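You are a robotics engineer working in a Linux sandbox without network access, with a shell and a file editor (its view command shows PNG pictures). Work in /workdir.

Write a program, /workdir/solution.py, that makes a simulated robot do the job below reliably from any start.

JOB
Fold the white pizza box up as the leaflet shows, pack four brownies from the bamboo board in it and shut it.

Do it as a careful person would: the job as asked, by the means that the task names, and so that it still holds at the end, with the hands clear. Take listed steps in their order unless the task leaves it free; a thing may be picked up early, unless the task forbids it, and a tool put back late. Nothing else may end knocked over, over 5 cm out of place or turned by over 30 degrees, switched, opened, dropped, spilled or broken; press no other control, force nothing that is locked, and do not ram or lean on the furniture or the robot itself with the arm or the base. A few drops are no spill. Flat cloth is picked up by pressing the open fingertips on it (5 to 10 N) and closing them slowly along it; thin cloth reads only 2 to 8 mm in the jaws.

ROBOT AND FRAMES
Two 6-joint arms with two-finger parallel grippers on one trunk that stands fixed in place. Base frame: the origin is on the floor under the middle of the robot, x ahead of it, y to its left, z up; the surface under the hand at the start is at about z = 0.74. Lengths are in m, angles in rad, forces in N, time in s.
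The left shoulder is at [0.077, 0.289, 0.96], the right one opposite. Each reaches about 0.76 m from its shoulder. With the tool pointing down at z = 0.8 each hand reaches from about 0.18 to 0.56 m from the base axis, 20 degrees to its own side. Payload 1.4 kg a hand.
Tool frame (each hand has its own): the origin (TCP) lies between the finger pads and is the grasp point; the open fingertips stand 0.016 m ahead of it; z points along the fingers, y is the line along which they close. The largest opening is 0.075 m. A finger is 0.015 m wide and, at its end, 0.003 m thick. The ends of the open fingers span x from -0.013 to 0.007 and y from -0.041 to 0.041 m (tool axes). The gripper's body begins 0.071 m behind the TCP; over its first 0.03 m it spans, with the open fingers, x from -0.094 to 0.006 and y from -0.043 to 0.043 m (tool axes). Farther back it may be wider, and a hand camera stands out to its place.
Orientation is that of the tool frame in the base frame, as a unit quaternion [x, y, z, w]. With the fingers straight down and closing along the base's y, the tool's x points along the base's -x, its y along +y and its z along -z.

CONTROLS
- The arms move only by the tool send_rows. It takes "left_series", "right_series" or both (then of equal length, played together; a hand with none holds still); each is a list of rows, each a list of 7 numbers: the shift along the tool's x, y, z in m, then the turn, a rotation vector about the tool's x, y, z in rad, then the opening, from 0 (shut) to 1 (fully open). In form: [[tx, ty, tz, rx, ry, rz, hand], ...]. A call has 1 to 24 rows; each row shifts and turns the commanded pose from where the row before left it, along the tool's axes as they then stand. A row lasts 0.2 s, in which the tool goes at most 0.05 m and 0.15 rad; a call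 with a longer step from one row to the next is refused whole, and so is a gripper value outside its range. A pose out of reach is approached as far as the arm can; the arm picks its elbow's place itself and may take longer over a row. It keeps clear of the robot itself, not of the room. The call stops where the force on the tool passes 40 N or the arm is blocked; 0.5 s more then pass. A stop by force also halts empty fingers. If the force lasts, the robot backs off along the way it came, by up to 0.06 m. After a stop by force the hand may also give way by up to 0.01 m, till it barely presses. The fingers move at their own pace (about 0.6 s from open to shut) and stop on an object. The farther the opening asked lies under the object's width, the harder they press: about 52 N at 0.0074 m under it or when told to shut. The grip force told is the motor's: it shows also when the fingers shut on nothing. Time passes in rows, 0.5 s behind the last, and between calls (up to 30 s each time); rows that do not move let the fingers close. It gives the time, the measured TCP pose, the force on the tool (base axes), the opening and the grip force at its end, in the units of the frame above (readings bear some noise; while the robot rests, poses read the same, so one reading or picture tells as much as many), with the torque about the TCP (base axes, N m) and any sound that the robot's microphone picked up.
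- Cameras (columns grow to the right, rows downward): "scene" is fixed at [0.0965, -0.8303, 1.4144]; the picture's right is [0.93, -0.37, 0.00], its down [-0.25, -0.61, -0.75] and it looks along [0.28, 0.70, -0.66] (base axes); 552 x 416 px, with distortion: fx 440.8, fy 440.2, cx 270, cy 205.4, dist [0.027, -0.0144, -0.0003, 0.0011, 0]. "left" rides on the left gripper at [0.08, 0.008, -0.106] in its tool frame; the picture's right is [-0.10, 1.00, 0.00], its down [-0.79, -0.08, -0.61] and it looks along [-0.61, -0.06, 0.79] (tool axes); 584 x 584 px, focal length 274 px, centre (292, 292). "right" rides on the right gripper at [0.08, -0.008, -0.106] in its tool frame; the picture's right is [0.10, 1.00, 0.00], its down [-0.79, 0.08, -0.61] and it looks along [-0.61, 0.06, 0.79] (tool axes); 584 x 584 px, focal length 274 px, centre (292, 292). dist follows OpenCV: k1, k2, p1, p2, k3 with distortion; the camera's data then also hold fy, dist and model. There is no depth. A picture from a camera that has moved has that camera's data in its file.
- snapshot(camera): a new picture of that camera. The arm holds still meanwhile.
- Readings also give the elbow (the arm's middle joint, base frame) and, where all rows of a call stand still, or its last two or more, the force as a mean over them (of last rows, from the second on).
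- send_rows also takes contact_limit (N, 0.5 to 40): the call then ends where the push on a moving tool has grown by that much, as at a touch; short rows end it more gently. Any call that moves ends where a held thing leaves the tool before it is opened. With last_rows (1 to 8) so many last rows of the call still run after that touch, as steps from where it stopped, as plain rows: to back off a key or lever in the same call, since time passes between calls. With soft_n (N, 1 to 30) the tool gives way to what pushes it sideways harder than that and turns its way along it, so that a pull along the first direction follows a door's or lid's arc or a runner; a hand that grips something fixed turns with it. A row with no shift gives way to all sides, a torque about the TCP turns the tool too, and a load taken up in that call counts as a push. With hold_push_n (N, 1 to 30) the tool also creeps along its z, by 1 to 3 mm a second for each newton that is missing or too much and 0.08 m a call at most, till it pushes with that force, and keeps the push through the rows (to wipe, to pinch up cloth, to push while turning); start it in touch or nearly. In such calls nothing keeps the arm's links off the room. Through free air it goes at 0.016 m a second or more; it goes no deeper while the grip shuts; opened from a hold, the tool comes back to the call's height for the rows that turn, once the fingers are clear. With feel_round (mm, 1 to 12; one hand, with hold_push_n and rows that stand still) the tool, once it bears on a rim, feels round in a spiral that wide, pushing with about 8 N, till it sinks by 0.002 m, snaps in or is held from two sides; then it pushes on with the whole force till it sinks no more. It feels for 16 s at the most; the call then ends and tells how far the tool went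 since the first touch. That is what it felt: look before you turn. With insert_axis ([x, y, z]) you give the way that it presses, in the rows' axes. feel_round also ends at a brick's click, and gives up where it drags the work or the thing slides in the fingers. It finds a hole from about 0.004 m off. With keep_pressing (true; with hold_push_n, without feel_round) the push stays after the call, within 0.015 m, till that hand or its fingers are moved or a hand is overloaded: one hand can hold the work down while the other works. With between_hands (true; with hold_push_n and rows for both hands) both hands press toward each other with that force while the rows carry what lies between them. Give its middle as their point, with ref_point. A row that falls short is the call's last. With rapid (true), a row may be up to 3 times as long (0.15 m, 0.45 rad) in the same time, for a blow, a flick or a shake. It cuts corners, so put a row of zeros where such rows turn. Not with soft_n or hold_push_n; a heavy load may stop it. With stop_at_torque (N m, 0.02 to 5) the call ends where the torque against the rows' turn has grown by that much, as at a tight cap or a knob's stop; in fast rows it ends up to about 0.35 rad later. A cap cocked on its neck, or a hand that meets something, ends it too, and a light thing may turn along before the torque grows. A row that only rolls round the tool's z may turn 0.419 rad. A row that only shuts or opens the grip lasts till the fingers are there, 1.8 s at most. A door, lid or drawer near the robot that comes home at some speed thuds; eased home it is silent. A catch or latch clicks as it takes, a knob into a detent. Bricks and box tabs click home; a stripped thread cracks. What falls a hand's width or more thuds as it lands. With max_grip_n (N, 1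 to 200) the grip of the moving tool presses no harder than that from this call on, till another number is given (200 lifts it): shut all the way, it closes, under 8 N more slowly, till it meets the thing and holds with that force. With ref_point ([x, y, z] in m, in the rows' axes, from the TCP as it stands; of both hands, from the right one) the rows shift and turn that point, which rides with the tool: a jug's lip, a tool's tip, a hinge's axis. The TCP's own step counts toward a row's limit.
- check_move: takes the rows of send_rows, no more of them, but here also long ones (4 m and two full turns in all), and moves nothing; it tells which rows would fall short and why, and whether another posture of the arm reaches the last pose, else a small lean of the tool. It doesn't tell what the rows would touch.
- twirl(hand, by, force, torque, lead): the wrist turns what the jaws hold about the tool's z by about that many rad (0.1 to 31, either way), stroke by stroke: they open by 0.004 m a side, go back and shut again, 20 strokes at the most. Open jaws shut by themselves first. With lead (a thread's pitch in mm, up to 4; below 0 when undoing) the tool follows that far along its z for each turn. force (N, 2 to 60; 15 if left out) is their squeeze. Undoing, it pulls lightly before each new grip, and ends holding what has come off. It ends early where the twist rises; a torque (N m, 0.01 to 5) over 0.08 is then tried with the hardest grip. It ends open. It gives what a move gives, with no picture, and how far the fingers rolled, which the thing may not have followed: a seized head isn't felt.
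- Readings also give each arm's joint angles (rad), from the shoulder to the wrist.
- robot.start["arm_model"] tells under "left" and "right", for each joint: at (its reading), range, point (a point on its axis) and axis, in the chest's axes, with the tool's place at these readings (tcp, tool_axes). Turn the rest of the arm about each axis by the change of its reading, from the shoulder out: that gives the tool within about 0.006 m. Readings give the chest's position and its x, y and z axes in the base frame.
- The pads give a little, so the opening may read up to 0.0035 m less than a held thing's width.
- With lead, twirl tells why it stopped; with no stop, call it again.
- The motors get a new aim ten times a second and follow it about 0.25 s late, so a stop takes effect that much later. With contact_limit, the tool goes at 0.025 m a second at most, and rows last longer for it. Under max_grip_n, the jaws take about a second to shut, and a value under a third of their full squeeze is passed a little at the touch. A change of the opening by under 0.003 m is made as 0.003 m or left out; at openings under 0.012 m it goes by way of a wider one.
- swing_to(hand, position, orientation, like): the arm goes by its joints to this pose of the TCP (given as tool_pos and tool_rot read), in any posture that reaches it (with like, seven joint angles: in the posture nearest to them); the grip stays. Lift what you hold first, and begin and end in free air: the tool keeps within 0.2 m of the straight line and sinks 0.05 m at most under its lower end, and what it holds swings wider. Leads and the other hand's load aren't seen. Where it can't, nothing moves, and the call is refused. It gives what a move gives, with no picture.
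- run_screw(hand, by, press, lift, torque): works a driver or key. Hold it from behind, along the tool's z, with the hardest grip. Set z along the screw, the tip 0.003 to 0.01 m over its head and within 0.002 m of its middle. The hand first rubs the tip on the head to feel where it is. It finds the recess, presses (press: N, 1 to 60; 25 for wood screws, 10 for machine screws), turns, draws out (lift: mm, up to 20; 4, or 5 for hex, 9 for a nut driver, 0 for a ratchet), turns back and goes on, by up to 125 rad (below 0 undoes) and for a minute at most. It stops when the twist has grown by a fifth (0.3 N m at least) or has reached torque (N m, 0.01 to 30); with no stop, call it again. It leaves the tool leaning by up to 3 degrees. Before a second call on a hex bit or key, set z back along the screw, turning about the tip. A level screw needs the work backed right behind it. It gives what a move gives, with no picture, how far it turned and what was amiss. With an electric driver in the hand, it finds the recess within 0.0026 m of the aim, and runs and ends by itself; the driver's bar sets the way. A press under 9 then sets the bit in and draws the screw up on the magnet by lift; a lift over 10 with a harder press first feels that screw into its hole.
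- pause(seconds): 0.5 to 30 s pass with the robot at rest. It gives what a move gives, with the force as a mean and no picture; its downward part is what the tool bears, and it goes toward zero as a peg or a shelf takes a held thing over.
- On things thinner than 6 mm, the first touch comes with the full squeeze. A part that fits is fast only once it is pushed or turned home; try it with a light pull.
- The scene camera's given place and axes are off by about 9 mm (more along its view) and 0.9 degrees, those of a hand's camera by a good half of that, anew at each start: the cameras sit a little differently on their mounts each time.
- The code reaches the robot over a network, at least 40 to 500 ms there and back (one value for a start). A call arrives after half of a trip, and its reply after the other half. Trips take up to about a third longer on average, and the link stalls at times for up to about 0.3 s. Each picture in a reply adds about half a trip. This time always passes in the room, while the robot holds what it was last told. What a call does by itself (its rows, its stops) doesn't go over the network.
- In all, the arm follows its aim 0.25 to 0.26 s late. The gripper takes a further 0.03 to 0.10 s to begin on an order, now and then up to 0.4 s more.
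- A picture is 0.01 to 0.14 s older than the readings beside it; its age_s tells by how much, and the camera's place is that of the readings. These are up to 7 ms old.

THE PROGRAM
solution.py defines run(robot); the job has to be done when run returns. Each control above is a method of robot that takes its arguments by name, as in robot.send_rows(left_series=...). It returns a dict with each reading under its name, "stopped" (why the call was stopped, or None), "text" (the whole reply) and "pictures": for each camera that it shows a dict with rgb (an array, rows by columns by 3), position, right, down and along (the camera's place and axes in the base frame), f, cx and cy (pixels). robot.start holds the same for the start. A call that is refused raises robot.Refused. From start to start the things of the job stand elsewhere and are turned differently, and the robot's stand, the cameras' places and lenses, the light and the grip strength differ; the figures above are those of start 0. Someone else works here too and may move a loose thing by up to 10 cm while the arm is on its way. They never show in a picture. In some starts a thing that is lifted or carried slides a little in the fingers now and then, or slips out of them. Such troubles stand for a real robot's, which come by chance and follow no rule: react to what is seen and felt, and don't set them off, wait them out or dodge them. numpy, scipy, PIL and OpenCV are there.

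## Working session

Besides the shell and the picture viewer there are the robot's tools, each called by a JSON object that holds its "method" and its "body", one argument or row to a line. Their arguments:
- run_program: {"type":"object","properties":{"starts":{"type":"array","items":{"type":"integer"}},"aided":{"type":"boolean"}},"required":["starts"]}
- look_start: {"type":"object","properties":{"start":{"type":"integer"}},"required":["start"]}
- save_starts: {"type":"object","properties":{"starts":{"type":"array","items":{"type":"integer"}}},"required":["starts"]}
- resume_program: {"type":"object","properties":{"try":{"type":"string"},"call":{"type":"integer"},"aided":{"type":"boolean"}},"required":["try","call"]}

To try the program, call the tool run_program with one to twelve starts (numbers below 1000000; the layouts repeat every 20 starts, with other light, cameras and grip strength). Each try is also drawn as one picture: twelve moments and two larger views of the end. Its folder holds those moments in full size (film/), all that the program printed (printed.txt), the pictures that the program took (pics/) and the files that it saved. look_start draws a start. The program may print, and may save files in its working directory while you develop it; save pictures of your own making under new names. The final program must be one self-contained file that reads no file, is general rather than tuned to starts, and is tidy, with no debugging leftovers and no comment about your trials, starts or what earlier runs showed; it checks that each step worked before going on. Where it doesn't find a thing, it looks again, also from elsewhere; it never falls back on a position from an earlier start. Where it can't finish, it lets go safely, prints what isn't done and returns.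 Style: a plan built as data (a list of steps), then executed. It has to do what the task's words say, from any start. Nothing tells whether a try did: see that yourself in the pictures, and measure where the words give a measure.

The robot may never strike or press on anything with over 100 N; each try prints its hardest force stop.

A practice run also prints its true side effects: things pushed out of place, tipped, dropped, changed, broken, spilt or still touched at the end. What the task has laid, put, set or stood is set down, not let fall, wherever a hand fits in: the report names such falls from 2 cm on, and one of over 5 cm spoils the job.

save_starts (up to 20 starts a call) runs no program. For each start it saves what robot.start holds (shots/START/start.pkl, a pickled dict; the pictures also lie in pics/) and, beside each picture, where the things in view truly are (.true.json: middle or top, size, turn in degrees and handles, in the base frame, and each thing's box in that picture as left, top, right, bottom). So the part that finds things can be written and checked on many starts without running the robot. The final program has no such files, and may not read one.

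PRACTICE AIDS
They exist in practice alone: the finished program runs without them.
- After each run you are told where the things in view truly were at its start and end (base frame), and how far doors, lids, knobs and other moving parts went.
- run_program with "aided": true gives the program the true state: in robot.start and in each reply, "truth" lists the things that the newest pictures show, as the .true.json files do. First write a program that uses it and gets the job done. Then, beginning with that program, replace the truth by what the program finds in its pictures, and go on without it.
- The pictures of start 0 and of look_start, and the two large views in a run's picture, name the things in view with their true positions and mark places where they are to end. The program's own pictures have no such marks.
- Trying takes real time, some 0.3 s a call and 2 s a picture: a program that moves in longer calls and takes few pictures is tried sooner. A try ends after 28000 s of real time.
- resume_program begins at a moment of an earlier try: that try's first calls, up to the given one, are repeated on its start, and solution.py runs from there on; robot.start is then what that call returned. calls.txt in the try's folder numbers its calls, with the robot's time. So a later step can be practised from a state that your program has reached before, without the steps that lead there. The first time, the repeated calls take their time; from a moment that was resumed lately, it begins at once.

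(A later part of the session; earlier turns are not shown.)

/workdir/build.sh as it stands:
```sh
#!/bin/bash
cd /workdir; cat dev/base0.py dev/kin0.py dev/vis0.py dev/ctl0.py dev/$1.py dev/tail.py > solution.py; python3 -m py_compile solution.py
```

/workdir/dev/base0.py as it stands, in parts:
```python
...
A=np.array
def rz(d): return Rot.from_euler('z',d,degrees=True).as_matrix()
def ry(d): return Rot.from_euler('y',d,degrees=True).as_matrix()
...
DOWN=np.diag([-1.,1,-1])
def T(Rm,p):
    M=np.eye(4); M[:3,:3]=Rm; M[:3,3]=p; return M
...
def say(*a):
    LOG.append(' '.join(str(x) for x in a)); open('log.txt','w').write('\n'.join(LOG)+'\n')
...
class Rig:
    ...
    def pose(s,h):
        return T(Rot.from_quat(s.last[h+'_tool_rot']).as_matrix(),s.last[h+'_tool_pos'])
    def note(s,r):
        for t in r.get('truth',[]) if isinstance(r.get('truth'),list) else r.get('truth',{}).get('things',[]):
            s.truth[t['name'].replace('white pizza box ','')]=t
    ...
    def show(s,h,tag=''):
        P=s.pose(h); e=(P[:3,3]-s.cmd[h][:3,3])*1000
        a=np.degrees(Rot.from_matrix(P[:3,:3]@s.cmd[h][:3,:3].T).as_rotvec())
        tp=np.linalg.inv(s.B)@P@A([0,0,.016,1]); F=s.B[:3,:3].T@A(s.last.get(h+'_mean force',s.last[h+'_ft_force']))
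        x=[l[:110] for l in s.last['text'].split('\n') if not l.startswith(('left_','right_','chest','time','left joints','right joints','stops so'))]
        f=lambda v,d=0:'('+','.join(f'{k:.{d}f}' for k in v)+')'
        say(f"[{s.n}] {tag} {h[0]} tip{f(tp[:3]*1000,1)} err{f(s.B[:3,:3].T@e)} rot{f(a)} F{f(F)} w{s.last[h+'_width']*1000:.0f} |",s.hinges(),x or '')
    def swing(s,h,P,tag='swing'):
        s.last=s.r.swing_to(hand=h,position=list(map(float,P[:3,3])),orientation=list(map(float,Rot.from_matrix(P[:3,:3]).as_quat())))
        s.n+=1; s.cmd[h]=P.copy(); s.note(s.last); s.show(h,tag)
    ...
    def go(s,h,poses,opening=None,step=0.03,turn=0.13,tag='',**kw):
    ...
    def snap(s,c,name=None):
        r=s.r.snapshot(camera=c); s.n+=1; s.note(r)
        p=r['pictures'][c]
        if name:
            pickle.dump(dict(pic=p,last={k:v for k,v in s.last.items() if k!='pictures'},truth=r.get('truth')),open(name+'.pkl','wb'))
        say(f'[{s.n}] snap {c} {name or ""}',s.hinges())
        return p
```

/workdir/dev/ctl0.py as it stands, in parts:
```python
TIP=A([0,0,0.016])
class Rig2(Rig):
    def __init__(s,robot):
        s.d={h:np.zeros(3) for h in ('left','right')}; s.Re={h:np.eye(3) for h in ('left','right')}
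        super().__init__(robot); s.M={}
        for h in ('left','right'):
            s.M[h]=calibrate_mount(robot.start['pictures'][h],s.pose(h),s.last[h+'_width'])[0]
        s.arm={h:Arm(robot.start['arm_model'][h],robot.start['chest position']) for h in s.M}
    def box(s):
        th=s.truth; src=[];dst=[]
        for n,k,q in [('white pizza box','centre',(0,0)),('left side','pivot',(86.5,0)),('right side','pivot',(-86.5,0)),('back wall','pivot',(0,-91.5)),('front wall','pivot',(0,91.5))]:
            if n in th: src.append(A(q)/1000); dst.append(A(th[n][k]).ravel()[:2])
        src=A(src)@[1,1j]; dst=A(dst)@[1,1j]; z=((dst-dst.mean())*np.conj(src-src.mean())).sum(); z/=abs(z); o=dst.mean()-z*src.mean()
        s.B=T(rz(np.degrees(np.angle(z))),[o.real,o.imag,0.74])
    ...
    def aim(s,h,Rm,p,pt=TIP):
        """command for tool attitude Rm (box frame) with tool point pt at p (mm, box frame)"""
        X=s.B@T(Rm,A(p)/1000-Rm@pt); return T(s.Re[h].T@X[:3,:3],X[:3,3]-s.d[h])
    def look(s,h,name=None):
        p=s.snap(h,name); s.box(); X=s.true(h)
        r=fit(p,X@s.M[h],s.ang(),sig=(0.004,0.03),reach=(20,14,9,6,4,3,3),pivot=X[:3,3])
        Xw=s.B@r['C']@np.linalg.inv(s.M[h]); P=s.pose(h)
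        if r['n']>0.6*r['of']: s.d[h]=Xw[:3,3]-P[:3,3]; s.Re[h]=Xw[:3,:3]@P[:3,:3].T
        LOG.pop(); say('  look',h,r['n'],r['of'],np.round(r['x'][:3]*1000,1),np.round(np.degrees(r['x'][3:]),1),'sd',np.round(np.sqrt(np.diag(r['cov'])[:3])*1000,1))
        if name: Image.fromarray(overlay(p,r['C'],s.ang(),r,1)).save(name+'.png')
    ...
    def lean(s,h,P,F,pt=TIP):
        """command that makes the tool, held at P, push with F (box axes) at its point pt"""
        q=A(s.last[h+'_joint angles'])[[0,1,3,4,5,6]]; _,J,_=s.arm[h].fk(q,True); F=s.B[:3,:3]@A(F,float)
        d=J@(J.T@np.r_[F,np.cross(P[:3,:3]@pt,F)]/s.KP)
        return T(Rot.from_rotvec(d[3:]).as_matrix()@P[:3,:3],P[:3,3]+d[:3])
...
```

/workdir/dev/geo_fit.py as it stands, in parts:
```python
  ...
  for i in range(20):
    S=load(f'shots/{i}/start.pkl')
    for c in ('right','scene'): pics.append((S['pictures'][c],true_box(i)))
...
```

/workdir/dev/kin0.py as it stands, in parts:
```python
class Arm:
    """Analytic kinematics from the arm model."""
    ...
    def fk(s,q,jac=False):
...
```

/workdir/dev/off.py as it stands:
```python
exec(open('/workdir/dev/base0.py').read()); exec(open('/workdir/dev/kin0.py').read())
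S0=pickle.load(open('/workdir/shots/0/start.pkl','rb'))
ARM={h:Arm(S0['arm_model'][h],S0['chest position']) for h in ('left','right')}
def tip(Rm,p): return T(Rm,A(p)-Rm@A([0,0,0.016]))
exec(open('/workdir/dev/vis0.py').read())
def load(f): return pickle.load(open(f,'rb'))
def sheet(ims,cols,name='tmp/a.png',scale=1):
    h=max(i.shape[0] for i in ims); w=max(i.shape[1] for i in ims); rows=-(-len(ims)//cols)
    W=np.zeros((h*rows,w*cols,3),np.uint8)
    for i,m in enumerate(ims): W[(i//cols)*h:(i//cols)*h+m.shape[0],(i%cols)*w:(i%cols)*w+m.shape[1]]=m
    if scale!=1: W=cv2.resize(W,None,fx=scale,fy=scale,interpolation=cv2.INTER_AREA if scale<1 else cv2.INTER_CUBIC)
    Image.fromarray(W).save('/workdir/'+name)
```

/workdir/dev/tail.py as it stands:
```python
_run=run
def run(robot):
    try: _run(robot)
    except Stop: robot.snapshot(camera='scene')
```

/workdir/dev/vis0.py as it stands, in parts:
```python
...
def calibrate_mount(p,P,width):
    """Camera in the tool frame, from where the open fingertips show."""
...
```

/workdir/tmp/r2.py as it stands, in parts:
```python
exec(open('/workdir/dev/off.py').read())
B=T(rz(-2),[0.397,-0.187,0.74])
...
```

{"method": "run_program", "body": {
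  "starts": [0],
  "aided": true
}}

```text
start 0: the program ran to its end; ended at 61 s after 36 calls; force stops 0; side effects: none; picture: runs/016_start0/film.png
truly, at the start (base frame, m): white pizza box middle [0.397, -0.187, 0.741], turned 178.0 degrees; brownie middle [0.341, 0.063, 0.762], turned -86.0 degrees; white pizza box inside top [0.397, -0.188, 0.743], turned 178.0 degrees; brownie middle [0.426, 0.071, 0.762], turned -81.0 degrees; brownie middle [0.417, 0.157, 0.762], turned -88.0 degrees; brownie middle [0.333, 0.148, 0.762], turned -79.0 degrees; bamboo board middle [0.38, 0.11, 0.746], turned -83.0 degrees; white pizza box right side middle [0.286, -0.182, 0.741], turned to 0.0 degrees (shut 90.0, open 0.0); white pizza box front wall middle [0.402, -0.071, 0.741], turned to -0.0 degrees (shut 90.0, open 0.0); white pizza box right front ear middle [0.291, -0.065, 0.741], turned to -0.0 degrees (shut 90.0, open 0.0); white pizza box back wall middle [0.392, -0.302, 0.741], turned to -0.0 degrees (shut 90.0, open 0.0); white pizza box wall top middle [0.403, -0.044, 0.741], turned to -0.0 degrees (shut 90.0, open 0.0); white pizza box right back ear middle [0.282, -0.297, 0.741], turned to 0.0 degrees (shut 90.0, open 0.0); white pizza box left side middle [0.507, -0.191, 0.741], turned to 0.0 degrees (shut 90.0, open 0.0); white pizza box inner wall middle [0.404, -0.017, 0.741], turned to 0.0 degrees (shut 90.0, open 0.0); white pizza box left front ear middle [0.512, -0.074, 0.741], turned to -0.0 degrees (shut 90.0, open 0.0)
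truly, at the end (base frame, m): white pizza box middle [0.398, -0.184, 0.742], turned 178.0 degrees; brownie middle [0.341, 0.063, 0.762], turned -86.0 degrees; white pizza box inside top [0.398, -0.186, 0.743], turned 178.0 degrees; brownie middle [0.426, 0.071, 0.762], turned -81.0 degrees; brownie middle [0.417, 0.157, 0.762], turned -88.0 degrees; brownie middle [0.333, 0.148, 0.762], turned -79.0 degrees; white pizza box right front ear middle [0.291, -0.064, 0.742], turned to 0.0 degrees (shut 90.0, open 0.0); white pizza box right side middle [0.287, -0.181, 0.742], turned to 0.9 degrees (shut 90.0, open 0.0); white pizza box front wall middle [0.401, -0.068, 0.742], turned to 0.0 degrees (shut 90.0, open 0.0); white pizza box right back ear middle [0.284, -0.296, 0.742], turned to 0.0 degrees (shut 90.0, open 0.0); white pizza box wall top middle [0.402, -0.041, 0.742], turned to -0.0 degrees (shut 90.0, open 0.0); white pizza box inner wall middle [0.403, -0.014, 0.742], turned to -0.0 degrees (shut 90.0, open 0.0); white pizza box back wall middle [0.395, -0.3, 0.741], turned to -0.0 degrees (shut 90.0, open 0.0); bamboo board middle [0.38, 0.11, 0.746], turned -83.0 degrees; white pizza box right lid wing middle [0.291, -0.411, 0.742], turned to 0.0 degrees (shut 90.0, open 0.0); white pizza box left front ear middle [0.512, -0.07, 0.742], turned to 0.0 degrees (shut 90.0, open 0.0)
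truly, parts that move: white pizza box right side turns from 90 (shut) to 0 (open) degrees: 0 at the start, 0 to 3 on the way, 0.9 at the end; white pizza box front wall turns from 90 (shut) to 0 (open) degrees: -0 at the start, -0 to -0 on the way, 0 at the end; white pizza box right front ear turns from 90 (shut) to 0 (open) degrees: -0 at the start, -0 to -0 on the way, 0 at the end; white pizza box back wall turns from 90 (shut) to 0 (open) degrees: -0 at the start, -0 to -0 on the way, -0 at the end; white pizza box wall top turns from 90 (shut) to 0 (open) degrees: -0 at the start, -0 to -0 on the way, -0 at the end; white pizza box right back ear turns from 90 (shut) to 0 (open) degrees: 0 at the start, 0 to 0 on the way, 0 at the end; white pizza box left side turns from 90 (shut) to 0 (open) degrees: 0 at the start, 0 to 3.4 on the way, 0.7 at the end; white pizza box inner wall turns from 90 (shut) to 0 (open) degrees: 0 at the start, 0 to 0 on the way, -0 at the end
```

```bash
cd /workdir; ./lg
```

```text
== 1 6 7
[2]  l (59.3,68.5,8.2) e(-1,-2,0) F(-3,2,1) w0.0 g33 T(0.0,0.0,-0.1) |  box[397, -187, 742] 178.0 0 
[3] hold l (58.6,67.0,5.0) e(-1,-3,-3) F(-1,4,12) w0.0 g33 T(0.1,0.0,0.0) |  box[397, -187, 741] 178.0 0 
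  look right 207 258 [ 2.7  3.4 -0.5] [-0.5 -1.6  2.5] sd [0.2 0.2 0.6]
[5] snap scene   box[397, -187, 741] 178.0 0
[6]  r (138.4,-65.1,2.6) e(0,-0,0) F(-0,0,-0) w74.9 g0 T(-0.0,0.0,0.0) |  
[7]  r (138.1,-65.3,-0.8) e(0,-0,1) F(0,0,1) w74.9 g0 T(-0.0,-0.0,0.0) |  
[8]  r (132.0,-66.0,-5.3) e(32,-2,7) F(5,2,17) w74.9 g0 T(0.0,-0.8,0.0) |  
[9]  r (131.2,-65.8,-1.3) e(24,2,-1) F(7,3,3) w74.9 g0 T(-0.0,-0.2,0.0) |  box[397, -187, 741] 177.0 0 
[10]  r (124.4,-68.5,-0.0) e(17,-0,-2) F(2,-2,-0) w74.9 g0 T(-0.0,-0.1,-0.0) |  box[392, -185, 741] 175.0 0 
[11]  r (123.9,-69.1,3.0) e(16,-1,-4) F(4,-1,-1) w74.9 g0 T(-0.0,-0.0,-0.0) | ls=3 box[392, -185, 742] 175.0 0 
[12]  r (108.3,-71.3,12.1) e(1,-2,-0) F(4,1,-1) w74.9 g0 T(-0.0,0.0,0.0) | ls=1 box[392, -186, 741] 174.0 0 
[13] snap right b1 ls=1 box[392, -186, 741] 174.0 0
[14]  r (142.9,-65.5,69.9) e(1,-0,0) F(-4,-0,0) w74.9 g0 T(0.0,-0.0,0.0) | ls=1 
[14]  r (143.6,-64.7,70.6) e(2,0,1) F(-2,-0,0) w74.9 g0 T(-0.0,0.0,-0.0) | ls=1 
== -1 8 7
[19]  l (-61.3,70.9,8.5) e(-1,1,1) F(-3,4,1) w0.0 g33 T(-0.1,0.0,-0.0) | ls=1 box[391, -186, 742] 174.0 0 
[20] hold l (-62.2,70.6,5.7) e(-2,1,-2) F(-2,6,13) w0.0 g33 T(0.1,-0.0,0.0) | ls=1 box[391, -186, 741] 174.0 0 
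  look right 156 164 [-0.  -0.   1.8] [-0.2 -0.2  0. ] sd [0.2 0.2 0.7]
[22] snap scene  ls=1 box[391, -186, 741] 174.0 0
[23]  r (-137.7,-65.2,3.3) e(0,-0,1) F(0,0,0) w74.9 g0 T(0.0,0.0,0.0) | ls=1 
[24]  r (-138.1,-66.0,-0.3) e(-0,-1,2) F(-2,1,6) w74.9 g0 T(0.0,0.2,-0.0) | ls=1 
[25]  r (-128.9,-66.0,0.4) e(-21,-10,-2) F(-5,-4,-1) w74.9 g0 T(-0.0,0.0,0.1) | ls=1 box[394, -185, 741] 176.0 0 
[26]  r (-122.9,-69.0,3.1) e(-18,-10,-3) F(-4,-3,-2) w74.9 g0 T(-0.0,0.0,0.1) | rs=3 ls=1 box[397, -184, 742] 178.0 0 
[27]  r (-109.0,-60.5,5.2) e(-5,-2,-1) F(-0,0,-0) w74.9 g0 T(0.0,0.1,-0.1) | rs=1 ls=1 box[398, -184, 741] 178.0 0 
[28]  r (-102.7,-58.2,11.4) e(1,1,-0) F(1,-0,-1) w74.9 g0 T(0.0,0.0,-0.0) | rs=1 ls=1 
[29] snap right b-1 rs=1 ls=1 box[398, -184, 741] 178.0 0
[30]  r (-140.7,-65.9,68.8) e(1,-1,-1) F(-0,-0,-2) w74.9 g0 T(-0.0,-0.0,-0.0) | rs=1 ls=1 
[30]  r (-140.9,-65.7,69.3) e(1,-1,-1) F(0,0,-1) w74.9 g0 T(0.0,-0.0,0.0) | rs=1 ls=1 
[34] snap scene  rs=1 ls=1 box[398, -184, 742] 178.0 0
```

```bash
cd /workdir; cat > dev/e13.py <<'E'
def run(robot):
    g=Rig2(robot); h='right'; L=48.5
    for sg,N,d in [(1,7,21),(-1,9,12)]:
        say('==',sg,N); key='left side' if sg>0 else 'right side'; v=-10; t0=-3.3; w0=L+d+4.5
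        Rt=lambda t: ry(-sg*t)@rz(90)@DOWN
        ys=-np.sign((Rt(0)@[0,1,0])[0])*sg
        inner=lambda w: A([0.003,ys*w/2000,0.016])
        at=lambda t,w,dz=0,d=d: g.aim(h,Rt(t),[sg*(86.5-d),v,2.8+dz],inner(w))
        def press(ts,wf,F=20,**kw):
            g.quiet=True; g.go(h,[g.lean(h,at(t,wf(t)),[0,0,-F],inner(wf(t))) for t in ts],turn=0.06,**kw)
            g.quiet=False; g.pt=inner(g.last['right_width']*1000); g.show(h,f't{ts[-1]:.0f}')
        g.quiet=True; g.pt=inner(w0)
        g.go(h,[at(t0,w0,90),at(t0,w0,10)],opening=w0/75,max_grip_n=200)
        g.look(h,f'a{sg}'); g.snap('scene')
        g.go(h,at(t0,w0,4)); g.go(h,at(t0,w0,0)); g.quiet=False
        t=t0
        for i in range(6):
            press([t],lambda t:w0,step=0.004)
            share=0.5+sg*(g.B[:3,:3].T@A(g.last['right_torque']))[1]/(w0/1000*g.last['right_ft_force'][2])
            if share>0.55: break
            t+=0.7
        g.go(h,g.cmd[h],opening=0,max_grip_n=N)
        wf=lambda t: d*np.cos(np.radians(t))+np.sqrt(L*L-(d*np.sin(np.radians(t)))**2)
        for top in (3,9,12,15,18,21,24,30,36,42):
            press(np.linspace(t,top,int((top-t)/1.5)+1)[1:],wf); t=top
            if abs(g.truth[key]['now'])<0.6*top: break
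        g.snap(h,f'b{sg}')
        g.go(h,at(top,wf(top),1)); g.go(h,at(top,75,3),opening=1); g.go(h,at(0,75,80))
        g.snap('scene')
    g.last=robot.pause(seconds=30); g.note(g.last); g.show(h)
E
./build.sh e13
```

```text
(no output)
```

{"method": "run_program", "body": {
  "starts": [0],
  "aided": true
}}

```text
start 0: the program ran to its end; ended at 85 s after 40 calls; force stops 0; side effects: none; picture: runs/017_start0/film.png
truly, at the start (base frame, m): white pizza box middle [0.397, -0.187, 0.741], turned 178.0 degrees; brownie middle [0.341, 0.063, 0.762], turned -86.0 degrees; white pizza box inside top [0.397, -0.188, 0.743], turned 178.0 degrees; brownie middle [0.426, 0.071, 0.762], turned -81.0 degrees; brownie middle [0.417, 0.157, 0.762], turned -88.0 degrees; brownie middle [0.333, 0.148, 0.762], turned -79.0 degrees; bamboo board middle [0.38, 0.11, 0.746], turned -83.0 degrees; white pizza box right side middle [0.286, -0.182, 0.741], turned to 0.0 degrees (shut 90.0, open 0.0); white pizza box front wall middle [0.402, -0.071, 0.741], turned to -0.0 degrees (shut 90.0, open 0.0); white pizza box right front ear middle [0.291, -0.065, 0.741], turned to -0.0 degrees (shut 90.0, open 0.0); white pizza box back wall middle [0.392, -0.302, 0.741], turned to -0.0 degrees (shut 90.0, open 0.0); white pizza box wall top middle [0.403, -0.044, 0.741], turned to -0.0 degrees (shut 90.0, open 0.0); white pizza box right back ear middle [0.282, -0.297, 0.741], turned to 0.0 degrees (shut 90.0, open 0.0); white pizza box left side middle [0.507, -0.191, 0.741], turned to 0.0 degrees (shut 90.0, open 0.0); white pizza box inner wall middle [0.404, -0.017, 0.741], turned to 0.0 degrees (shut 90.0, open 0.0); white pizza box left front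 ear middle [0.512, -0.074, 0.741], turned to -0.0 degrees (shut 90.0, open 0.0)
truly, at the end (base frame, m): white pizza box middle [0.401, -0.188, 0.742], turned 177.0 degrees; brownie middle [0.341, 0.063, 0.762], turned -86.0 degrees; white pizza box inside top [0.401, -0.189, 0.743], turned 177.0 degrees; brownie middle [0.426, 0.071, 0.762], turned -81.0 degrees; brownie middle [0.417, 0.157, 0.762], turned -88.0 degrees; brownie middle [0.333, 0.148, 0.762], turned -79.0 degrees; white pizza box right side middle [0.292, -0.183, 0.75], turned to 20.9 degrees (shut 90.0, open 0.0); white pizza box right back ear middle [0.287, -0.298, 0.75], turned to 0.0 degrees (shut 90.0, open 0.0); white pizza box right front ear middle [0.298, -0.065, 0.75], turned to 0.0 degrees (shut 90.0, open 0.0); white pizza box back wall middle [0.396, -0.303, 0.741], turned to -0.0 degrees (shut 90.0, open 0.0); white pizza box front wall middle [0.406, -0.072, 0.742], turned to 0.0 degrees (shut 90.0, open 0.0); white pizza box wall top middle [0.408, -0.045, 0.742], turned to -0.0 degrees (shut 90.0, open 0.0); bamboo board middle [0.38, 0.11, 0.746], turned -83.0 degrees; white pizza box inner wall middle [0.409, -0.018, 0.742], turned to -0.0 degrees (shut 90.0, open 0.0); white pizza box left side middle [0.512, -0.193, 0.742], turned to 0.0 degrees (shut 90.0, open 0.0); white pizza box right lid wing middle [0.29, -0.412, 0.742], turned to 0.0 degrees (shut 90.0, open 0.0)
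truly, parts that move: white pizza box right side turns from 90 (shut) to 0 (open) degrees: 0 at the start, 0 to 46.5 on the way, 20.9 at the end; white pizza box front wall turns from 90 (shut) to 0 (open) degrees: -0 at the start, -0 to -0 on the way, 0 at the end; white pizza box right front ear turns from 90 (shut) to 0 (open) degrees: -0 at the start, -0 to -0 on the way, 0 at the end; white pizza box back wall turns from 90 (shut) to 0 (open) degrees: -0 at the start, -0 to -0 on the way, -0 at the end; white pizza box wall top turns from 90 (shut) to 0 (open) degrees: -0 at the start, -0 to -0 on the way, -0 at the end; white pizza box right back ear turns from 90 (shut) to 0 (open) degrees: 0 at the start, 0 to 0 on the way, 0 at the end; white pizza box left side turns from 90 (shut) to 0 (open) degrees: 0 at the start, 0 to 9.2 on the way, 0 at the end; white pizza box inner wall turns from 90 (shut) to 0 (open) degrees: 0 at the start, 0 to 0 on the way, -0 at the end
```

```bash
cd /workdir; ./lg
```

```text
== 1 7
  look right 217 240 [ 2.5  2.9 -0.1] [-0.5 -1.6  2.4] sd [0.2 1.  0.7]
[3] snap scene   box[397, -187, 741] 178.0 0
[6] t-3 r (64.6,-9.5,-0.9) e(-2,-6,18) F(-6,0,25) w74.4 g0 T(0.2,-1.0,0.1) |  box[397, -187, 741] 178.0 0 
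[7] t-3 r (63.3,-9.8,-1.2) e(-3,-6,17) F(2,3,26) w74.9 g0 T(-0.2,0.9,-0.1) |  
[8]  r (61.7,-9.7,-0.7) e(-5,-6,17) F(-2,2,25) w68.9 g6 T(0.0,0.1,-0.0) |  
[9] t3 r (63.1,-10.4,-2.3) e(-3,-7,16) F(1,4,26) w68.6 g4 T(-0.1,1.0,-0.2) | ls=9 
[10] t9 r (68.1,-9.9,-1.7) e(-6,-5,13) F(-4,2,24) w36.4 g1 T(-0.0,0.4,0.0) |  box[400, -186, 741] 177.0 0 
[11] snap right b1  box[400, -186, 741] 177.0 0
[12]  r (78.7,-10.7,5.1) e(-3,-1,-1) F(-2,0,0) w18.7 g0 T(0.0,0.0,-0.0) |  box[402, -187, 742] 177.0 0 
[13]  r (85.3,-8.7,9.6) e(1,1,1) F(-1,0,0) w74.9 g0 T(0.0,-0.0,-0.0) |  
[14]  r (83.8,-10.8,83.1) e(-1,-1,0) F(-3,-1,0) w74.9 g0 T(0.0,-0.0,0.0) |  
[15] snap scene   box[402, -187, 742] 177.0 0
== -1 9
  look right 187 188 [-0.3 -0.1  0. ] [ 0.2 -0.3  0.1] sd [0.2 0.9 0.7]
[18] snap scene   box[402, -187, 742] 177.0 0
[21] t-3 r (-80.3,-11.1,-0.5) e(14,-5,8) F(6,2,29) w64.5 g0 T(-0.1,0.8,-0.1) |  
[22] t-3 r (-79.5,-11.2,-0.6) e(13,-5,7) F(3,2,25) w64.5 g0 T(-0.1,0.6,-0.1) |  box[402, -187, 741] 177.0 0 
[23] t-2 r (-78.1,-11.1,0.0) e(14,-5,7) F(-1,1,23) w65.0 g0 T(0.1,-0.9,0.1) |  
[24]  r (-76.6,-10.5,-0.1) e(15,-5,7) F(0,1,23) w58.8 g6 T(-0.0,-0.4,-0.0) |  box[401, -187, 741] 177.0 0 
[25] t3 r (-80.5,-12.1,-0.1) e(12,-6,7) F(-2,4,28) w58.5 g11 T(-0.0,-1.0,0.1) | rs=7 
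[26] t9 r (-80.1,-11.2,1.5) e(6,-7,8) F(1,3,26) w58.0 g9 T(0.0,-1.1,0.1) | rs=14 
[27] t12 r (-80.0,-11.1,2.0) e(-0,-8,9) F(-2,3,26) w57.7 g8 T(0.1,-1.1,0.2) | rs=18 
[28] t15 r (-79.4,-10.7,2.7) e(-3,-8,11) F(-1,2,26) w57.5 g6 T(0.1,-1.1,0.1) | rs=22 
[29] t18 r (-79.5,-10.6,2.9) e(-6,-8,13) F(2,3,28) w57.2 g9 T(0.1,-1.0,0.1) | rs=25 
[30] t21 r (-79.2,-10.4,3.6) e(-9,-9,15) F(1,1,27) w56.7 g8 T(0.1,-1.0,0.1) | rs=29 
[31] t24 r (-79.1,-10.3,4.3) e(-12,-9,17) F(2,3,26) w56.4 g5 T(0.1,-1.0,0.1) | rs=33 
[32] t30 r (-78.4,-9.8,5.6) e(-15,-8,20) F(2,3,25) w55.4 g6 T(0.2,-0.9,0.2) | rs=40 
[33] t36 r (-79.3,-9.8,6.8) e(-20,-9,26) F(3,3,24) w52.8 g5 T(-0.0,-0.7,0.0) | rs=46 
[34] t42 r (-82.1,-8.8,8.2) e(-24,-8,30) F(4,2,19) w42.1 g0 T(0.1,-0.3,-0.0) | rs=21 box[402, -187, 741] 177.0 0 
[35] snap right b-1 rs=21 box[401, -187, 742] 177.0 0
[36]  r (-79.7,-9.8,8.9) e(0,0,0) F(2,0,0) w15.9 g0 T(0.0,-0.0,0.0) | rs=21 box[400, -187, 742] 177.0 0 
[37]  r (-94.4,-11.1,23.1) e(-7,-1,6) F(-1,-0,3) w74.9 g0 T(0.0,-0.1,-0.0) | rs=21 box[401, -188, 741] 177.0 0 
[38]  r (-91.3,-8.3,82.1) e(-0,2,-1) F(2,0,-1) w74.9 g0 T(0.0,0.0,0.0) | rs=21 box[401, -188, 742] 177.0 0 
[39] snap scene  rs=21 box[401, -188, 742] 177.0 0
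[39]  r (-91.8,-8.5,82.1) e(-1,1,-1) F(1,0,-0) w74.9 g0 T(0.0,-0.0,0.0) | rs=21 
```

```bash
cd /workdir; python3 - <<'E'
import pickle,numpy as np
S=[pickle.load(open(f'shots/{i}/start.pkl','rb')) for i in range(20)]
print(S[0].keys())
print(np.ptp([s['chest position'] for s in S],axis=0), np.ptp([s['chest axes'] for s in S],axis=0).max())
exec(open('dev/off.py').read())
q=A([.3,.5,1.2,1.,1.4,.2])
print(np.ptp([Arm(s['arm_model']['right'],s['chest position']).fk(q)[:3,3] for s in S],axis=0))
open('dev/model0.py','w').write('MODEL=%r\nCHEST=%r\n'%(S[0]['arm_model'],list(S[0]['chest position'])))
s=open('dev/ctl0.py').read()
a=s.index("        for h in ('left','right'):\n            s.M"); b=s.index("    def box(s):")
s=s[:a]+"""        for h in ('left','right'):
            p=robot.start['pictures'][h] if fresh else None
            s.M[h]=calibrate_mount(p,s.pose(h),s.last[h+'_width'])[0] if fresh else A(MOUNT[h])
            if not fresh: s.swing(h,s.pose(h))
        if fresh: open('mount.py','w').write('MOUNT=%r\\n'%{h:m.tolist() for h,m in s.M.items()})
        s.arm={h:Arm(MODEL[h],CHEST) for h in s.M}
"""+s[b:]
s=s.replace("        super().__init__(robot); s.M={}","        fresh=robot.start['time']<0.1; s.quiet=True\n        if not fresh: robot.start=dict(robot.pause(seconds=0.5)); robot.start['truth']=robot.snapshot(camera='scene').get('truth')\n        super().__init__(robot); s.M={}")
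open('dev/ctl0.py','w').write(s)
M={h:calibrate_mount(S[0]['pictures'][h],T(Rot.from_quat(S[0][h+'_tool_rot']).as_matrix(),S[0][h+'_tool_pos']),S[0][h+'_width'])[0].tolist() for h in ('left','right')}
open('dev/model0.py','a').write('MOUNT=%r\n'%M)
E
sed -i 's#dev/kin0.py#dev/model0.py dev/kin0.py#' build.sh; tail -4 runs/017_start0/calls.txt | cut -c1-150
cat > dev/e14.py <<'E'
def run(robot):
    g=Rig2(robot); h='right'; L=48.5; sg=-1; N=10; d=24; key='right side'; v=-10; t0=-1
    Rt=lambda t: ry(-sg*t)@rz(90)@DOWN
    ys=-np.sign((Rt(0)@[0,1,0])[0])*sg
    inner=lambda w: A([0.003,ys*w/2000,0.016])
    at=lambda t,w,dz=0,d=d: g.aim(h,Rt(t),[sg*(86.5-d),v,2.8+dz],inner(w))
    def press(ts,wf,F=18,**kw):
        g.quiet=True; g.go(h,[g.lean(h,at(t,wf(t)),[0,0,-F],inner(wf(t))) for t in ts],turn=0.06,**kw)
        g.quiet=False; g.pt=inner(g.last['right_width']*1000); g.show(h,f't{ts[-1]:.0f}')
    g.go(h,at(t0,75,40),opening=1,max_grip_n=200); g.look(h,'a'); g.snap('scene')
    for k in range(3):
        g.quiet=True; g.pt=inner(75)
        g.go(h,at(t0,75,4)); g.go(h,at(t0,75,-1)); press([t0],lambda t:75,step=0.004)
        s=L*np.sin(np.radians(g.truth[key]['now']))
        g.go(h,g.cmd[h],opening=0,max_grip_n=N); t=t0
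        wf=lambda t: d*np.cos(np.radians(t))+np.sqrt(L*L-(s+d*np.sin(np.radians(t)))**2)
        for top in (8,16,24,32):
            press(np.linspace(t,top,5)[1:],wf); t=top
            if g.last['right_width']<0.035: break
        w=g.last['right_width']*1000; done=w<35
        g.go(h,at(top,w,1)); g.go(h,at(top,w+10,3),opening=(w+10)/75); g.go(h,at(0,75,12),opening=1)
        if done: break
    g.pt=TIP
    G=lambda a,r: g.aim(h,Rt(a-90),[sg*(86.5+r*np.cos(np.radians(a))),v,1.4+r*np.sin(np.radians(a))])
    for top in (90,110,132):
        a=max(g.truth[key]['now'],75)
        g.go(h,G(a,22),opening=1); g.go(h,G(a,22),opening=0,max_grip_n=25); g.go(h,G(a,22))
        g.go(h,[G(x,22) for x in np.linspace(a,top,8)[1:]],turn=0.08)
        g.go(h,G(top,22),opening=0.5); g.go(h,G(80,22),opening=1)
    g.go(h,G(90,90)); g.snap('scene')
    g.last=robot.pause(seconds=30); g.note(g.last); g.show(h)
E
./build.sh e14
```

```text
dict_keys(['stopped', 'text', 'time', 'left_tool_pos', 'left_tool_rot', 'left_ft_force', 'left_torque', 'left_width', 'left_grip_force', 'left_joint angles', 'left_elbow', 'right_tool_pos', 'right_tool_rot', 'right_ft_force', 'right_torque', 'right_width', 'right_grip_force', 'right_joint angles', 'right_elbow', 'chest position', 'chest axes', 'pictures', 'arm_model'])
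[0.0004 0.0003 0.0004] 0.0004
[0.0004 0.0004 0.0003]
37 52.1 s send_rows
38 53.9 s send_rows
39 54.0 s snapshot
40 84.6 s pause
```

{"method": "resume_program", "body": {
  "try": "017_start0",
  "call": 39,
  "aided": true
}}

```text
start 0: the program ran to its end; ended at 178 s after 58 calls; force stops 0; side effects: none; picture: runs/018_start0/film.png
truly, at the start (base frame, m): white pizza box middle [0.397, -0.187, 0.741], turned 178.0 degrees; brownie middle [0.341, 0.063, 0.762], turned -86.0 degrees; white pizza box inside top [0.397, -0.188, 0.743], turned 178.0 degrees; brownie middle [0.426, 0.071, 0.762], turned -81.0 degrees; brownie middle [0.417, 0.157, 0.762], turned -88.0 degrees; brownie middle [0.333, 0.148, 0.762], turned -79.0 degrees; bamboo board middle [0.38, 0.11, 0.746], turned -83.0 degrees; white pizza box right side middle [0.286, -0.182, 0.741], turned to 0.0 degrees (shut 90.0, open 0.0); white pizza box front wall middle [0.402, -0.071, 0.741], turned to -0.0 degrees (shut 90.0, open 0.0); white pizza box right front ear middle [0.291, -0.065, 0.741], turned to -0.0 degrees (shut 90.0, open 0.0); white pizza box back wall middle [0.392, -0.302, 0.741], turned to -0.0 degrees (shut 90.0, open 0.0); white pizza box wall top middle [0.403, -0.044, 0.741], turned to -0.0 degrees (shut 90.0, open 0.0); white pizza box right back ear middle [0.282, -0.297, 0.741], turned to 0.0 degrees (shut 90.0, open 0.0); white pizza box left side middle [0.507, -0.191, 0.741], turned to 0.0 degrees (shut 90.0, open 0.0); white pizza box inner wall middle [0.404, -0.017, 0.741], turned to 0.0 degrees (shut 90.0, open 0.0); white pizza box left front ear middle [0.512, -0.074, 0.741], turned to -0.0 degrees (shut 90.0, open 0.0)
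truly, at the end (base frame, m): white pizza box middle [0.428, -0.208, 0.741], turned 172.0 degrees; brownie middle [0.341, 0.063, 0.762], turned -86.0 degrees; white pizza box inside top [0.428, -0.21, 0.743], turned 172.0 degrees; brownie middle [0.426, 0.071, 0.762], turned -81.0 degrees; brownie middle [0.417, 0.157, 0.762], turned -88.0 degrees; brownie middle [0.333, 0.148, 0.762], turned -79.0 degrees; white pizza box right side middle [0.327, -0.194, 0.76], turned to 50.2 degrees (shut 90.0, open 0.0); white pizza box right front ear middle [0.344, -0.078, 0.76], turned to 0.0 degrees (shut 90.0, open 0.0); white pizza box right back ear middle [0.311, -0.308, 0.76], turned to 0.0 degrees (shut 90.0, open 0.0); white pizza box front wall middle [0.445, -0.094, 0.742], turned to 0.0 degrees (shut 90.0, open 0.0); white pizza box back wall middle [0.412, -0.323, 0.741], turned to -0.0 degrees (shut 90.0, open 0.0); white pizza box wall top middle [0.449, -0.067, 0.742], turned to -0.0 degrees (shut 90.0, open 0.0); bamboo board middle [0.38, 0.11, 0.746], turned -83.0 degrees; white pizza box inner wall middle [0.453, -0.04, 0.742], turned to 0.0 degrees (shut 90.0, open 0.0); white pizza box left side middle [0.538, -0.224, 0.742], turned to 0.1 degrees (shut 90.0, open 0.0); white pizza box right lid wing middle [0.296, -0.421, 0.742], turned to 0.0 degrees (shut 90.0, open 0.0)
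truly, parts that move: white pizza box right side turns from 90 (shut) to 0 (open) degrees: 0 at the start, 0 to 96.6 on the way, 50.2 at the end; white pizza box front wall turns from 90 (shut) to 0 (open) degrees: -0 at the start, -0 to 0.1 on the way, 0 at the end; white pizza box right front ear turns from 90 (shut) to 0 (open) degrees: -0 at the start, -0 to -0 on the way, 0 at the end; white pizza box back wall turns from 90 (shut) to 0 (open) degrees: -0 at the start, -0 to 0.1 on the way, -0 at the end; white pizza box wall top turns from 90 (shut) to 0 (open) degrees: -0 at the start, -0 to -0 on the way, -0 at the end; white pizza box right back ear turns from 90 (shut) to 0 (open) degrees: 0 at the start, 0 to 0 on the way, 0 at the end; white pizza box left side turns from 90 (shut) to 0 (open) degrees: 0 at the start, 0 to 9.2 on the way, 0.1 at the end; white pizza box inner wall turns from 90 (shut) to 0 (open) degrees: 0 at the start, 0 to 0 on the way, 0 at the end
```

```bash
cd /workdir; ./lg
```

```text
  look right 249 250 [2.4 2.3 0.3] [-0.4 -1.8  2.5] sd [0.3 0.8 0.9]
[5] snap scene  rs=21 box[401, -188, 742] 177.0 0
[8] t-1 r (-65.1,-10.6,0.5) e(15,-4,7) F(-1,1,26) w74.9 g0 T(0.0,-1.0,0.1) | rs=21 box[401, -188, 741] 177.0 0 
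[9]  r (-63.4,-11.1,0.4) e(16,-5,7) F(-1,1,22) w68.4 g8 T(0.0,-0.9,0.1) | rs=21 box[400, -188, 741] 177.0 0 
[10] t8 r (-69.7,-11.3,1.6) e(10,-5,8) F(0,2,24) w63.7 g10 T(0.1,-0.8,0.1) | rs=37 box[401, -188, 741] 177.0 0 
[11] t16 r (-71.2,-10.4,3.7) e(-0,-6,10) F(1,1,23) w58.2 g9 T(0.1,-0.8,0.1) | rs=49 
[12] t24 r (-70.2,-9.3,5.7) e(-8,-6,14) F(2,3,20) w54.1 g7 T(-0.1,-0.6,0.1) | rs=60 
[13] t32 r (-75.7,-7.9,8.4) e(-17,-6,19) F(3,2,14) w41.6 g1 T(-0.0,-0.3,-0.0) | rs=57 box[412, -189, 741] 176.0 0 
[14]  r (-71.5,-12.6,12.6) e(-8,-2,9) F(-3,-0,6) w36.9 g8 T(0.0,-0.2,0.0) | rs=61 box[416, -192, 742] 176.0 0 
[15]  r (-72.1,-11.4,12.8) e(-5,-1,5) F(2,1,3) w51.5 g0 T(-0.0,-0.1,-0.0) | rs=30 box[418, -192, 741] 176.0 0 
[16]  r (-78.5,-9.6,14.7) e(1,0,-0) F(2,1,-2) w74.6 g0 T(0.0,-0.0,0.1) | rs=30 box[420, -193, 742] 176.0 0 
[19] t-1 r (-64.5,-11.7,0.2) e(15,-5,7) F(-2,2,26) w74.4 g0 T(0.0,-1.0,0.1) | rs=30 box[420, -193, 741] 176.0 0 
[20]  r (-59.0,-12.5,0.0) e(20,-6,6) F(0,1,23) w44.7 g13 T(0.0,-0.7,0.0) | rs=31 box[414, -192, 741] 177.0 0 
[21] t8 r (-74.1,-12.4,1.7) e(13,-6,7) F(1,3,26) w43.7 g8 T(0.0,-0.8,0.0) | rs=42 
[22] t16 r (-75.6,-10.5,4.2) e(3,-7,8) F(2,2,20) w38.0 g6 T(-0.0,-0.5,-0.0) | rs=51 box[416, -192, 741] 176.0 0 
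[23] t24 r (-73.4,-9.3,6.0) e(-7,-6,12) F(2,1,16) w37.7 g6 T(0.0,-0.5,0.0) | rs=59 
[24] t32 r (-71.8,-8.8,8.2) e(-15,-6,19) F(1,2,16) w36.4 g14 T(0.0,-0.4,-0.0) | rs=69 
[25]  r (-70.0,-11.4,11.7) e(-7,-1,8) F(-1,1,4) w33.8 g8 T(-0.0,-0.3,0.1) | rs=72 box[417, -193, 741] 177.0 0 
[26]  r (-72.5,-10.2,12.7) e(-5,0,4) F(2,1,4) w46.8 g0 T(-0.0,-0.0,-0.0) | rs=37 box[420, -193, 741] 176.0 0 
[27]  r (-81.0,-10.5,15.0) e(1,-1,0) F(1,0,-0) w74.6 g0 T(0.0,0.0,0.0) | rs=37 box[422, -194, 742] 176.0 0 
[30] t-1 r (-64.6,-11.7,0.6) e(15,-5,7) F(-1,-0,26) w74.6 g0 T(0.1,-1.0,-0.0) | rs=37 box[422, -194, 741] 176.0 0 
[31]  r (-49.8,-9.8,2.3) e(29,-4,7) F(2,0,19) w17.4 g7 T(0.1,-0.4,-0.1) | rs=64 box[414, -192, 741] 177.0 0 
[32] t8 r (-79.4,-11.8,1.7) e(24,-5,5) F(5,2,22) w9.9 g7 T(-0.3,-0.5,-0.2) | rs=82 box[414, -191, 741] 177.0 0 
[33]  r (-61.6,-11.7,3.9) e(1,-2,0) F(-2,-1,1) w2.6 g13 T(-0.0,-0.2,-0.0) | rs=97 box[423, -194, 742] 177.0 0 
[34]  r (-67.3,-12.0,5.9) e(0,-2,-1) F(2,0,-2) w20.0 g1 T(-0.0,-0.0,-0.0) | rs=73 box[426, -195, 742] 177.0 0 
[35]  r (-94.3,-9.6,13.5) e(1,0,-1) F(2,2,-1) w74.6 g0 T(-0.0,0.0,0.0) | rs=49 
[36]  r (-92.3,-9.8,21.6) e(-0,0,-1) F(2,1,-1) w74.6 g0 T(0.1,0.1,0.0) | rs=49 
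[37]  r (-88.8,-10.9,24.9) e(3,-1,2) F(-1,0,2) w7.0 g31 T(0.2,-0.3,0.1) | rs=49 box[424, -195, 741] 177.0 0 
[38]  r (-88.6,-10.9,24.9) e(3,-1,2) F(-4,2,12) w7.0 g30 T(0.2,-0.2,0.1) | rs=49 
[39]  r (-83.1,-11.8,30.7) e(3,-2,7) F(-4,4,27) w6.5 g28 T(0.2,-0.5,0.1) | rs=65 
[40]  r (-86.6,-11.7,24.4) e(-0,-2,1) F(-1,1,7) w37.4 g0 T(-0.0,0.0,-0.0) | rs=49 box[424, -195, 742] 177.0 0 
[41]  r (-90.4,-9.4,22.9) e(0,1,-0) F(1,2,-0) w74.9 g0 T(0.0,0.0,0.0) | rs=49 
[42]  r (-92.3,-9.6,22.8) e(-0,0,0) F(0,1,-2) w74.9 g0 T(-0.0,0.0,-0.0) | rs=49 
[43]  r (-87.8,-10.2,26.4) e(4,-0,4) F(-0,0,2) w5.7 g35 T(0.2,-0.3,0.1) | rs=54 box[422, -194, 741] 178.0 0 
[44]  r (-87.7,-10.2,26.6) e(4,-0,4) F(-4,2,14) w5.7 g26 T(0.1,-0.2,0.1) | rs=54 
[45]  r (-77.5,-11.5,35.4) e(1,-1,13) F(5,6,28) w7.5 g29 T(0.0,-0.6,0.1) | rs=81 box[422, -195, 741] 178.0 0 
[46]  r (-81.1,-10.9,25.5) e(-2,-1,3) F(1,2,9) w37.7 g0 T(-0.0,-0.0,0.0) | rs=49 box[425, -195, 741] 177.0 0 
[47]  r (-89.9,-9.6,23.6) e(1,0,1) F(1,1,-0) w74.6 g0 T(-0.0,0.0,0.0) | rs=48 box[426, -195, 742] 177.0 0 
[48]  r (-91.8,-9.6,23.5) e(0,0,1) F(1,0,-0) w74.6 g0 T(-0.0,0.0,0.0) | rs=48 
[49]  r (-86.2,-10.6,27.6) e(6,-0,5) F(-1,1,4) w5.5 g24 T(0.1,-0.2,0.0) | rs=54 box[424, -195, 741] 177.0 0 
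[50]  r (-86.1,-10.6,27.7) e(6,-0,5) F(-2,2,11) w5.5 g24 T(0.1,-0.2,0.0) | rs=54 
[51]  r (-86.2,-15.1,44.2) e(-13,-5,26) F(2,2,13) w10.7 g22 T(0.1,-0.2,-0.0) | rs=96 box[399, -204, 741] 175.0 0 
[52]  r (-80.5,-12.0,31.3) e(-8,-2,13) F(1,0,5) w37.7 g0 T(-0.0,-0.0,-0.1) | rs=56 box[423, -208, 741] 172.0 0 
[53]  r (-89.8,-8.2,24.9) e(1,2,2) F(2,1,-1) w74.6 g0 T(-0.0,0.0,0.0) | rs=50 box[428, -208, 741] 172.0 0 
[54]  r (-85.6,-10.0,91.3) e(1,-0,-0) F(-1,0,-1) w74.6 g0 T(-0.0,0.0,-0.0) | rs=50 
[55] snap scene  rs=50 box[428, -208, 741] 172.0 0
[55]  r (-84.8,-9.1,92.0) e(2,1,1) F(0,0,-0) w74.6 g0 T(-0.0,-0.0,0.0) | rs=50 
```

```bash
cd /workdir; tail -2 runs/018_start0/calls.txt | cut -c1-150
cat > dev/e15.py <<'E'
def run(robot):
    g=Rig2(robot); h='right'; L=48.5; sg=-1; key='right side'; v=-10
    Rt=lambda t: ry(-sg*t)@rz(90)@DOWN
    ys=-np.sign((Rt(0)@[0,1,0])[0])*sg
    inner=lambda w: A([0.003,ys*w/2000,0.016])
    at=lambda t,w,dz=0,d=6: g.aim(h,Rt(t),[sg*(86.5-d),v,2.8+dz],inner(w))
    g.go(h,at(0,55,50),opening=55/75,max_grip_n=200); g.look(h,'a'); g.snap('scene')
    for top,wait in ((8,30),(25,0),(42,0)):
        g.quiet=True; g.pt=TIP
        g.go(h,at(-8,55,5),opening=55/75); g.go(h,at(-1,55,-3)); g.quiet=False
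        g.go(h,[at(-1,w,-3) for w in (45,35,25)],opening=0,max_grip_n=12)
        g.go(h,[at(3,15,-2),at(8,3,0,3)])
        g.go(h,at(8,3,3,3),max_grip_n=30)
        for t in range(8,top+1,17): g.go(h,at(t,3,4,3+t/10),turn=0.08)
        if wait: g.last=robot.pause(seconds=wait); g.note(g.last); g.show(h)
        if top>40: g.snap('scene'); g.snap(h,'b')
        g.go(h,at(0,3,6,3),turn=0.08); g.go(h,at(0,55,6),opening=55/75)
    g.go(h,at(0,55,80)); g.snap('scene')
E
./build.sh e15
```

```text
96 147.5 s snapshot
97 178.1 s pause
```

{"method": "resume_program", "body": {
  "try": "018_start0",
  "call": 96,
  "aided": true
}}

```text
start 0: the program ran to its end; ended at 219 s after 39 calls; force stops 0; side effects: none; picture: runs/019_start0/film.png
truly, at the start (base frame, m): white pizza box middle [0.397, -0.187, 0.741], turned 178.0 degrees; brownie middle [0.341, 0.063, 0.762], turned -86.0 degrees; white pizza box inside top [0.397, -0.188, 0.743], turned 178.0 degrees; brownie middle [0.426, 0.071, 0.762], turned -81.0 degrees; brownie middle [0.417, 0.157, 0.762], turned -88.0 degrees; brownie middle [0.333, 0.148, 0.762], turned -79.0 degrees; bamboo board middle [0.38, 0.11, 0.746], turned -83.0 degrees; white pizza box right side middle [0.286, -0.182, 0.741], turned to 0.0 degrees (shut 90.0, open 0.0); white pizza box front wall middle [0.402, -0.071, 0.741], turned to -0.0 degrees (shut 90.0, open 0.0); white pizza box right front ear middle [0.291, -0.065, 0.741], turned to -0.0 degrees (shut 90.0, open 0.0); white pizza box back wall middle [0.392, -0.302, 0.741], turned to -0.0 degrees (shut 90.0, open 0.0); white pizza box wall top middle [0.403, -0.044, 0.741], turned to -0.0 degrees (shut 90.0, open 0.0); white pizza box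 right back ear middle [0.282, -0.297, 0.741], turned to 0.0 degrees (shut 90.0, open 0.0); white pizza box left side middle [0.507, -0.191, 0.741], turned to 0.0 degrees (shut 90.0, open 0.0); white pizza box inner wall middle [0.404, -0.017, 0.741], turned to 0.0 degrees (shut 90.0, open 0.0); white pizza box left front ear middle [0.512, -0.074, 0.741], turned to -0.0 degrees (shut 90.0, open 0.0)
truly, at the end (base frame, m): white pizza box middle [0.43, -0.213, 0.742], turned 172.0 degrees; brownie middle [0.341, 0.063, 0.762], turned -86.0 degrees; white pizza box inside top [0.43, -0.214, 0.743], turned 172.0 degrees; brownie middle [0.426, 0.071, 0.762], turned -81.0 degrees; brownie middle [0.417, 0.157, 0.762], turned -88.0 degrees; brownie middle [0.333, 0.148, 0.762], turned -79.0 degrees; white pizza box right side middle [0.334, -0.199, 0.763], turned to 65.3 degrees (shut 90.0, open 0.0); white pizza box right back ear middle [0.318, -0.313, 0.763], turned to 0.0 degrees (shut 90.0, open 0.0); white pizza box right front ear middle [0.351, -0.083, 0.763], turned to 0.0 degrees (shut 90.0, open 0.0); white pizza box back wall middle [0.413, -0.327, 0.742], turned to 0.1 degrees (shut 90.0, open 0.0); white pizza box front wall middle [0.446, -0.098, 0.742], turned to 0.2 degrees (shut 90.0, open 0.0); white pizza box wall top middle [0.45, -0.071, 0.742], turned to -0.0 degrees (shut 90.0, open 0.0); bamboo board middle [0.38, 0.11, 0.746], turned -83.0 degrees; white pizza box inner wall middle [0.454, -0.044, 0.742], turned to 0.0 degrees (shut 90.0, open 0.0); white pizza box left side middle [0.539, -0.228, 0.742], turned to 1.2 degrees (shut 90.0, open 0.0); white pizza box right lid wing middle [0.298, -0.426, 0.742], turned to 0.2 degrees (shut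 90.0, open 0.0)
truly, parts that move: white pizza box right side turns from 90 (shut) to 0 (open) degrees: 0 at the start, 0 to 115.9 on the way, 65.3 at the end; white pizza box front wall turns from 90 (shut) to 0 (open) degrees: -0 at the start, -0 to 0.4 on the way, 0.2 at the end; white pizza box right front ear turns from 90 (shut) to 0 (open) degrees: -0 at the start, -0 to -0 on the way, 0 at the end; white pizza box back wall turns from 90 (shut) to 0 (open) degrees: -0 at the start, -0.1 to 0.5 on the way, 0.1 at the end; white pizza box wall top turns from 90 (shut) to 0 (open) degrees: -0 at the start, -0 to -0 on the way, -0 at the end; white pizza box right back ear turns from 90 (shut) to 0 (open) degrees: 0 at the start, 0 to 0 on the way, 0 at the end; white pizza box left side turns from 90 (shut) to 0 (open) degrees: 0 at the start, 0 to 1.9 on the way, 1.2 at the end; white pizza box inner wall turns from 90 (shut) to 0 (open) degrees: 0 at the start, 0 to 0 on the way, 0 at the end
```

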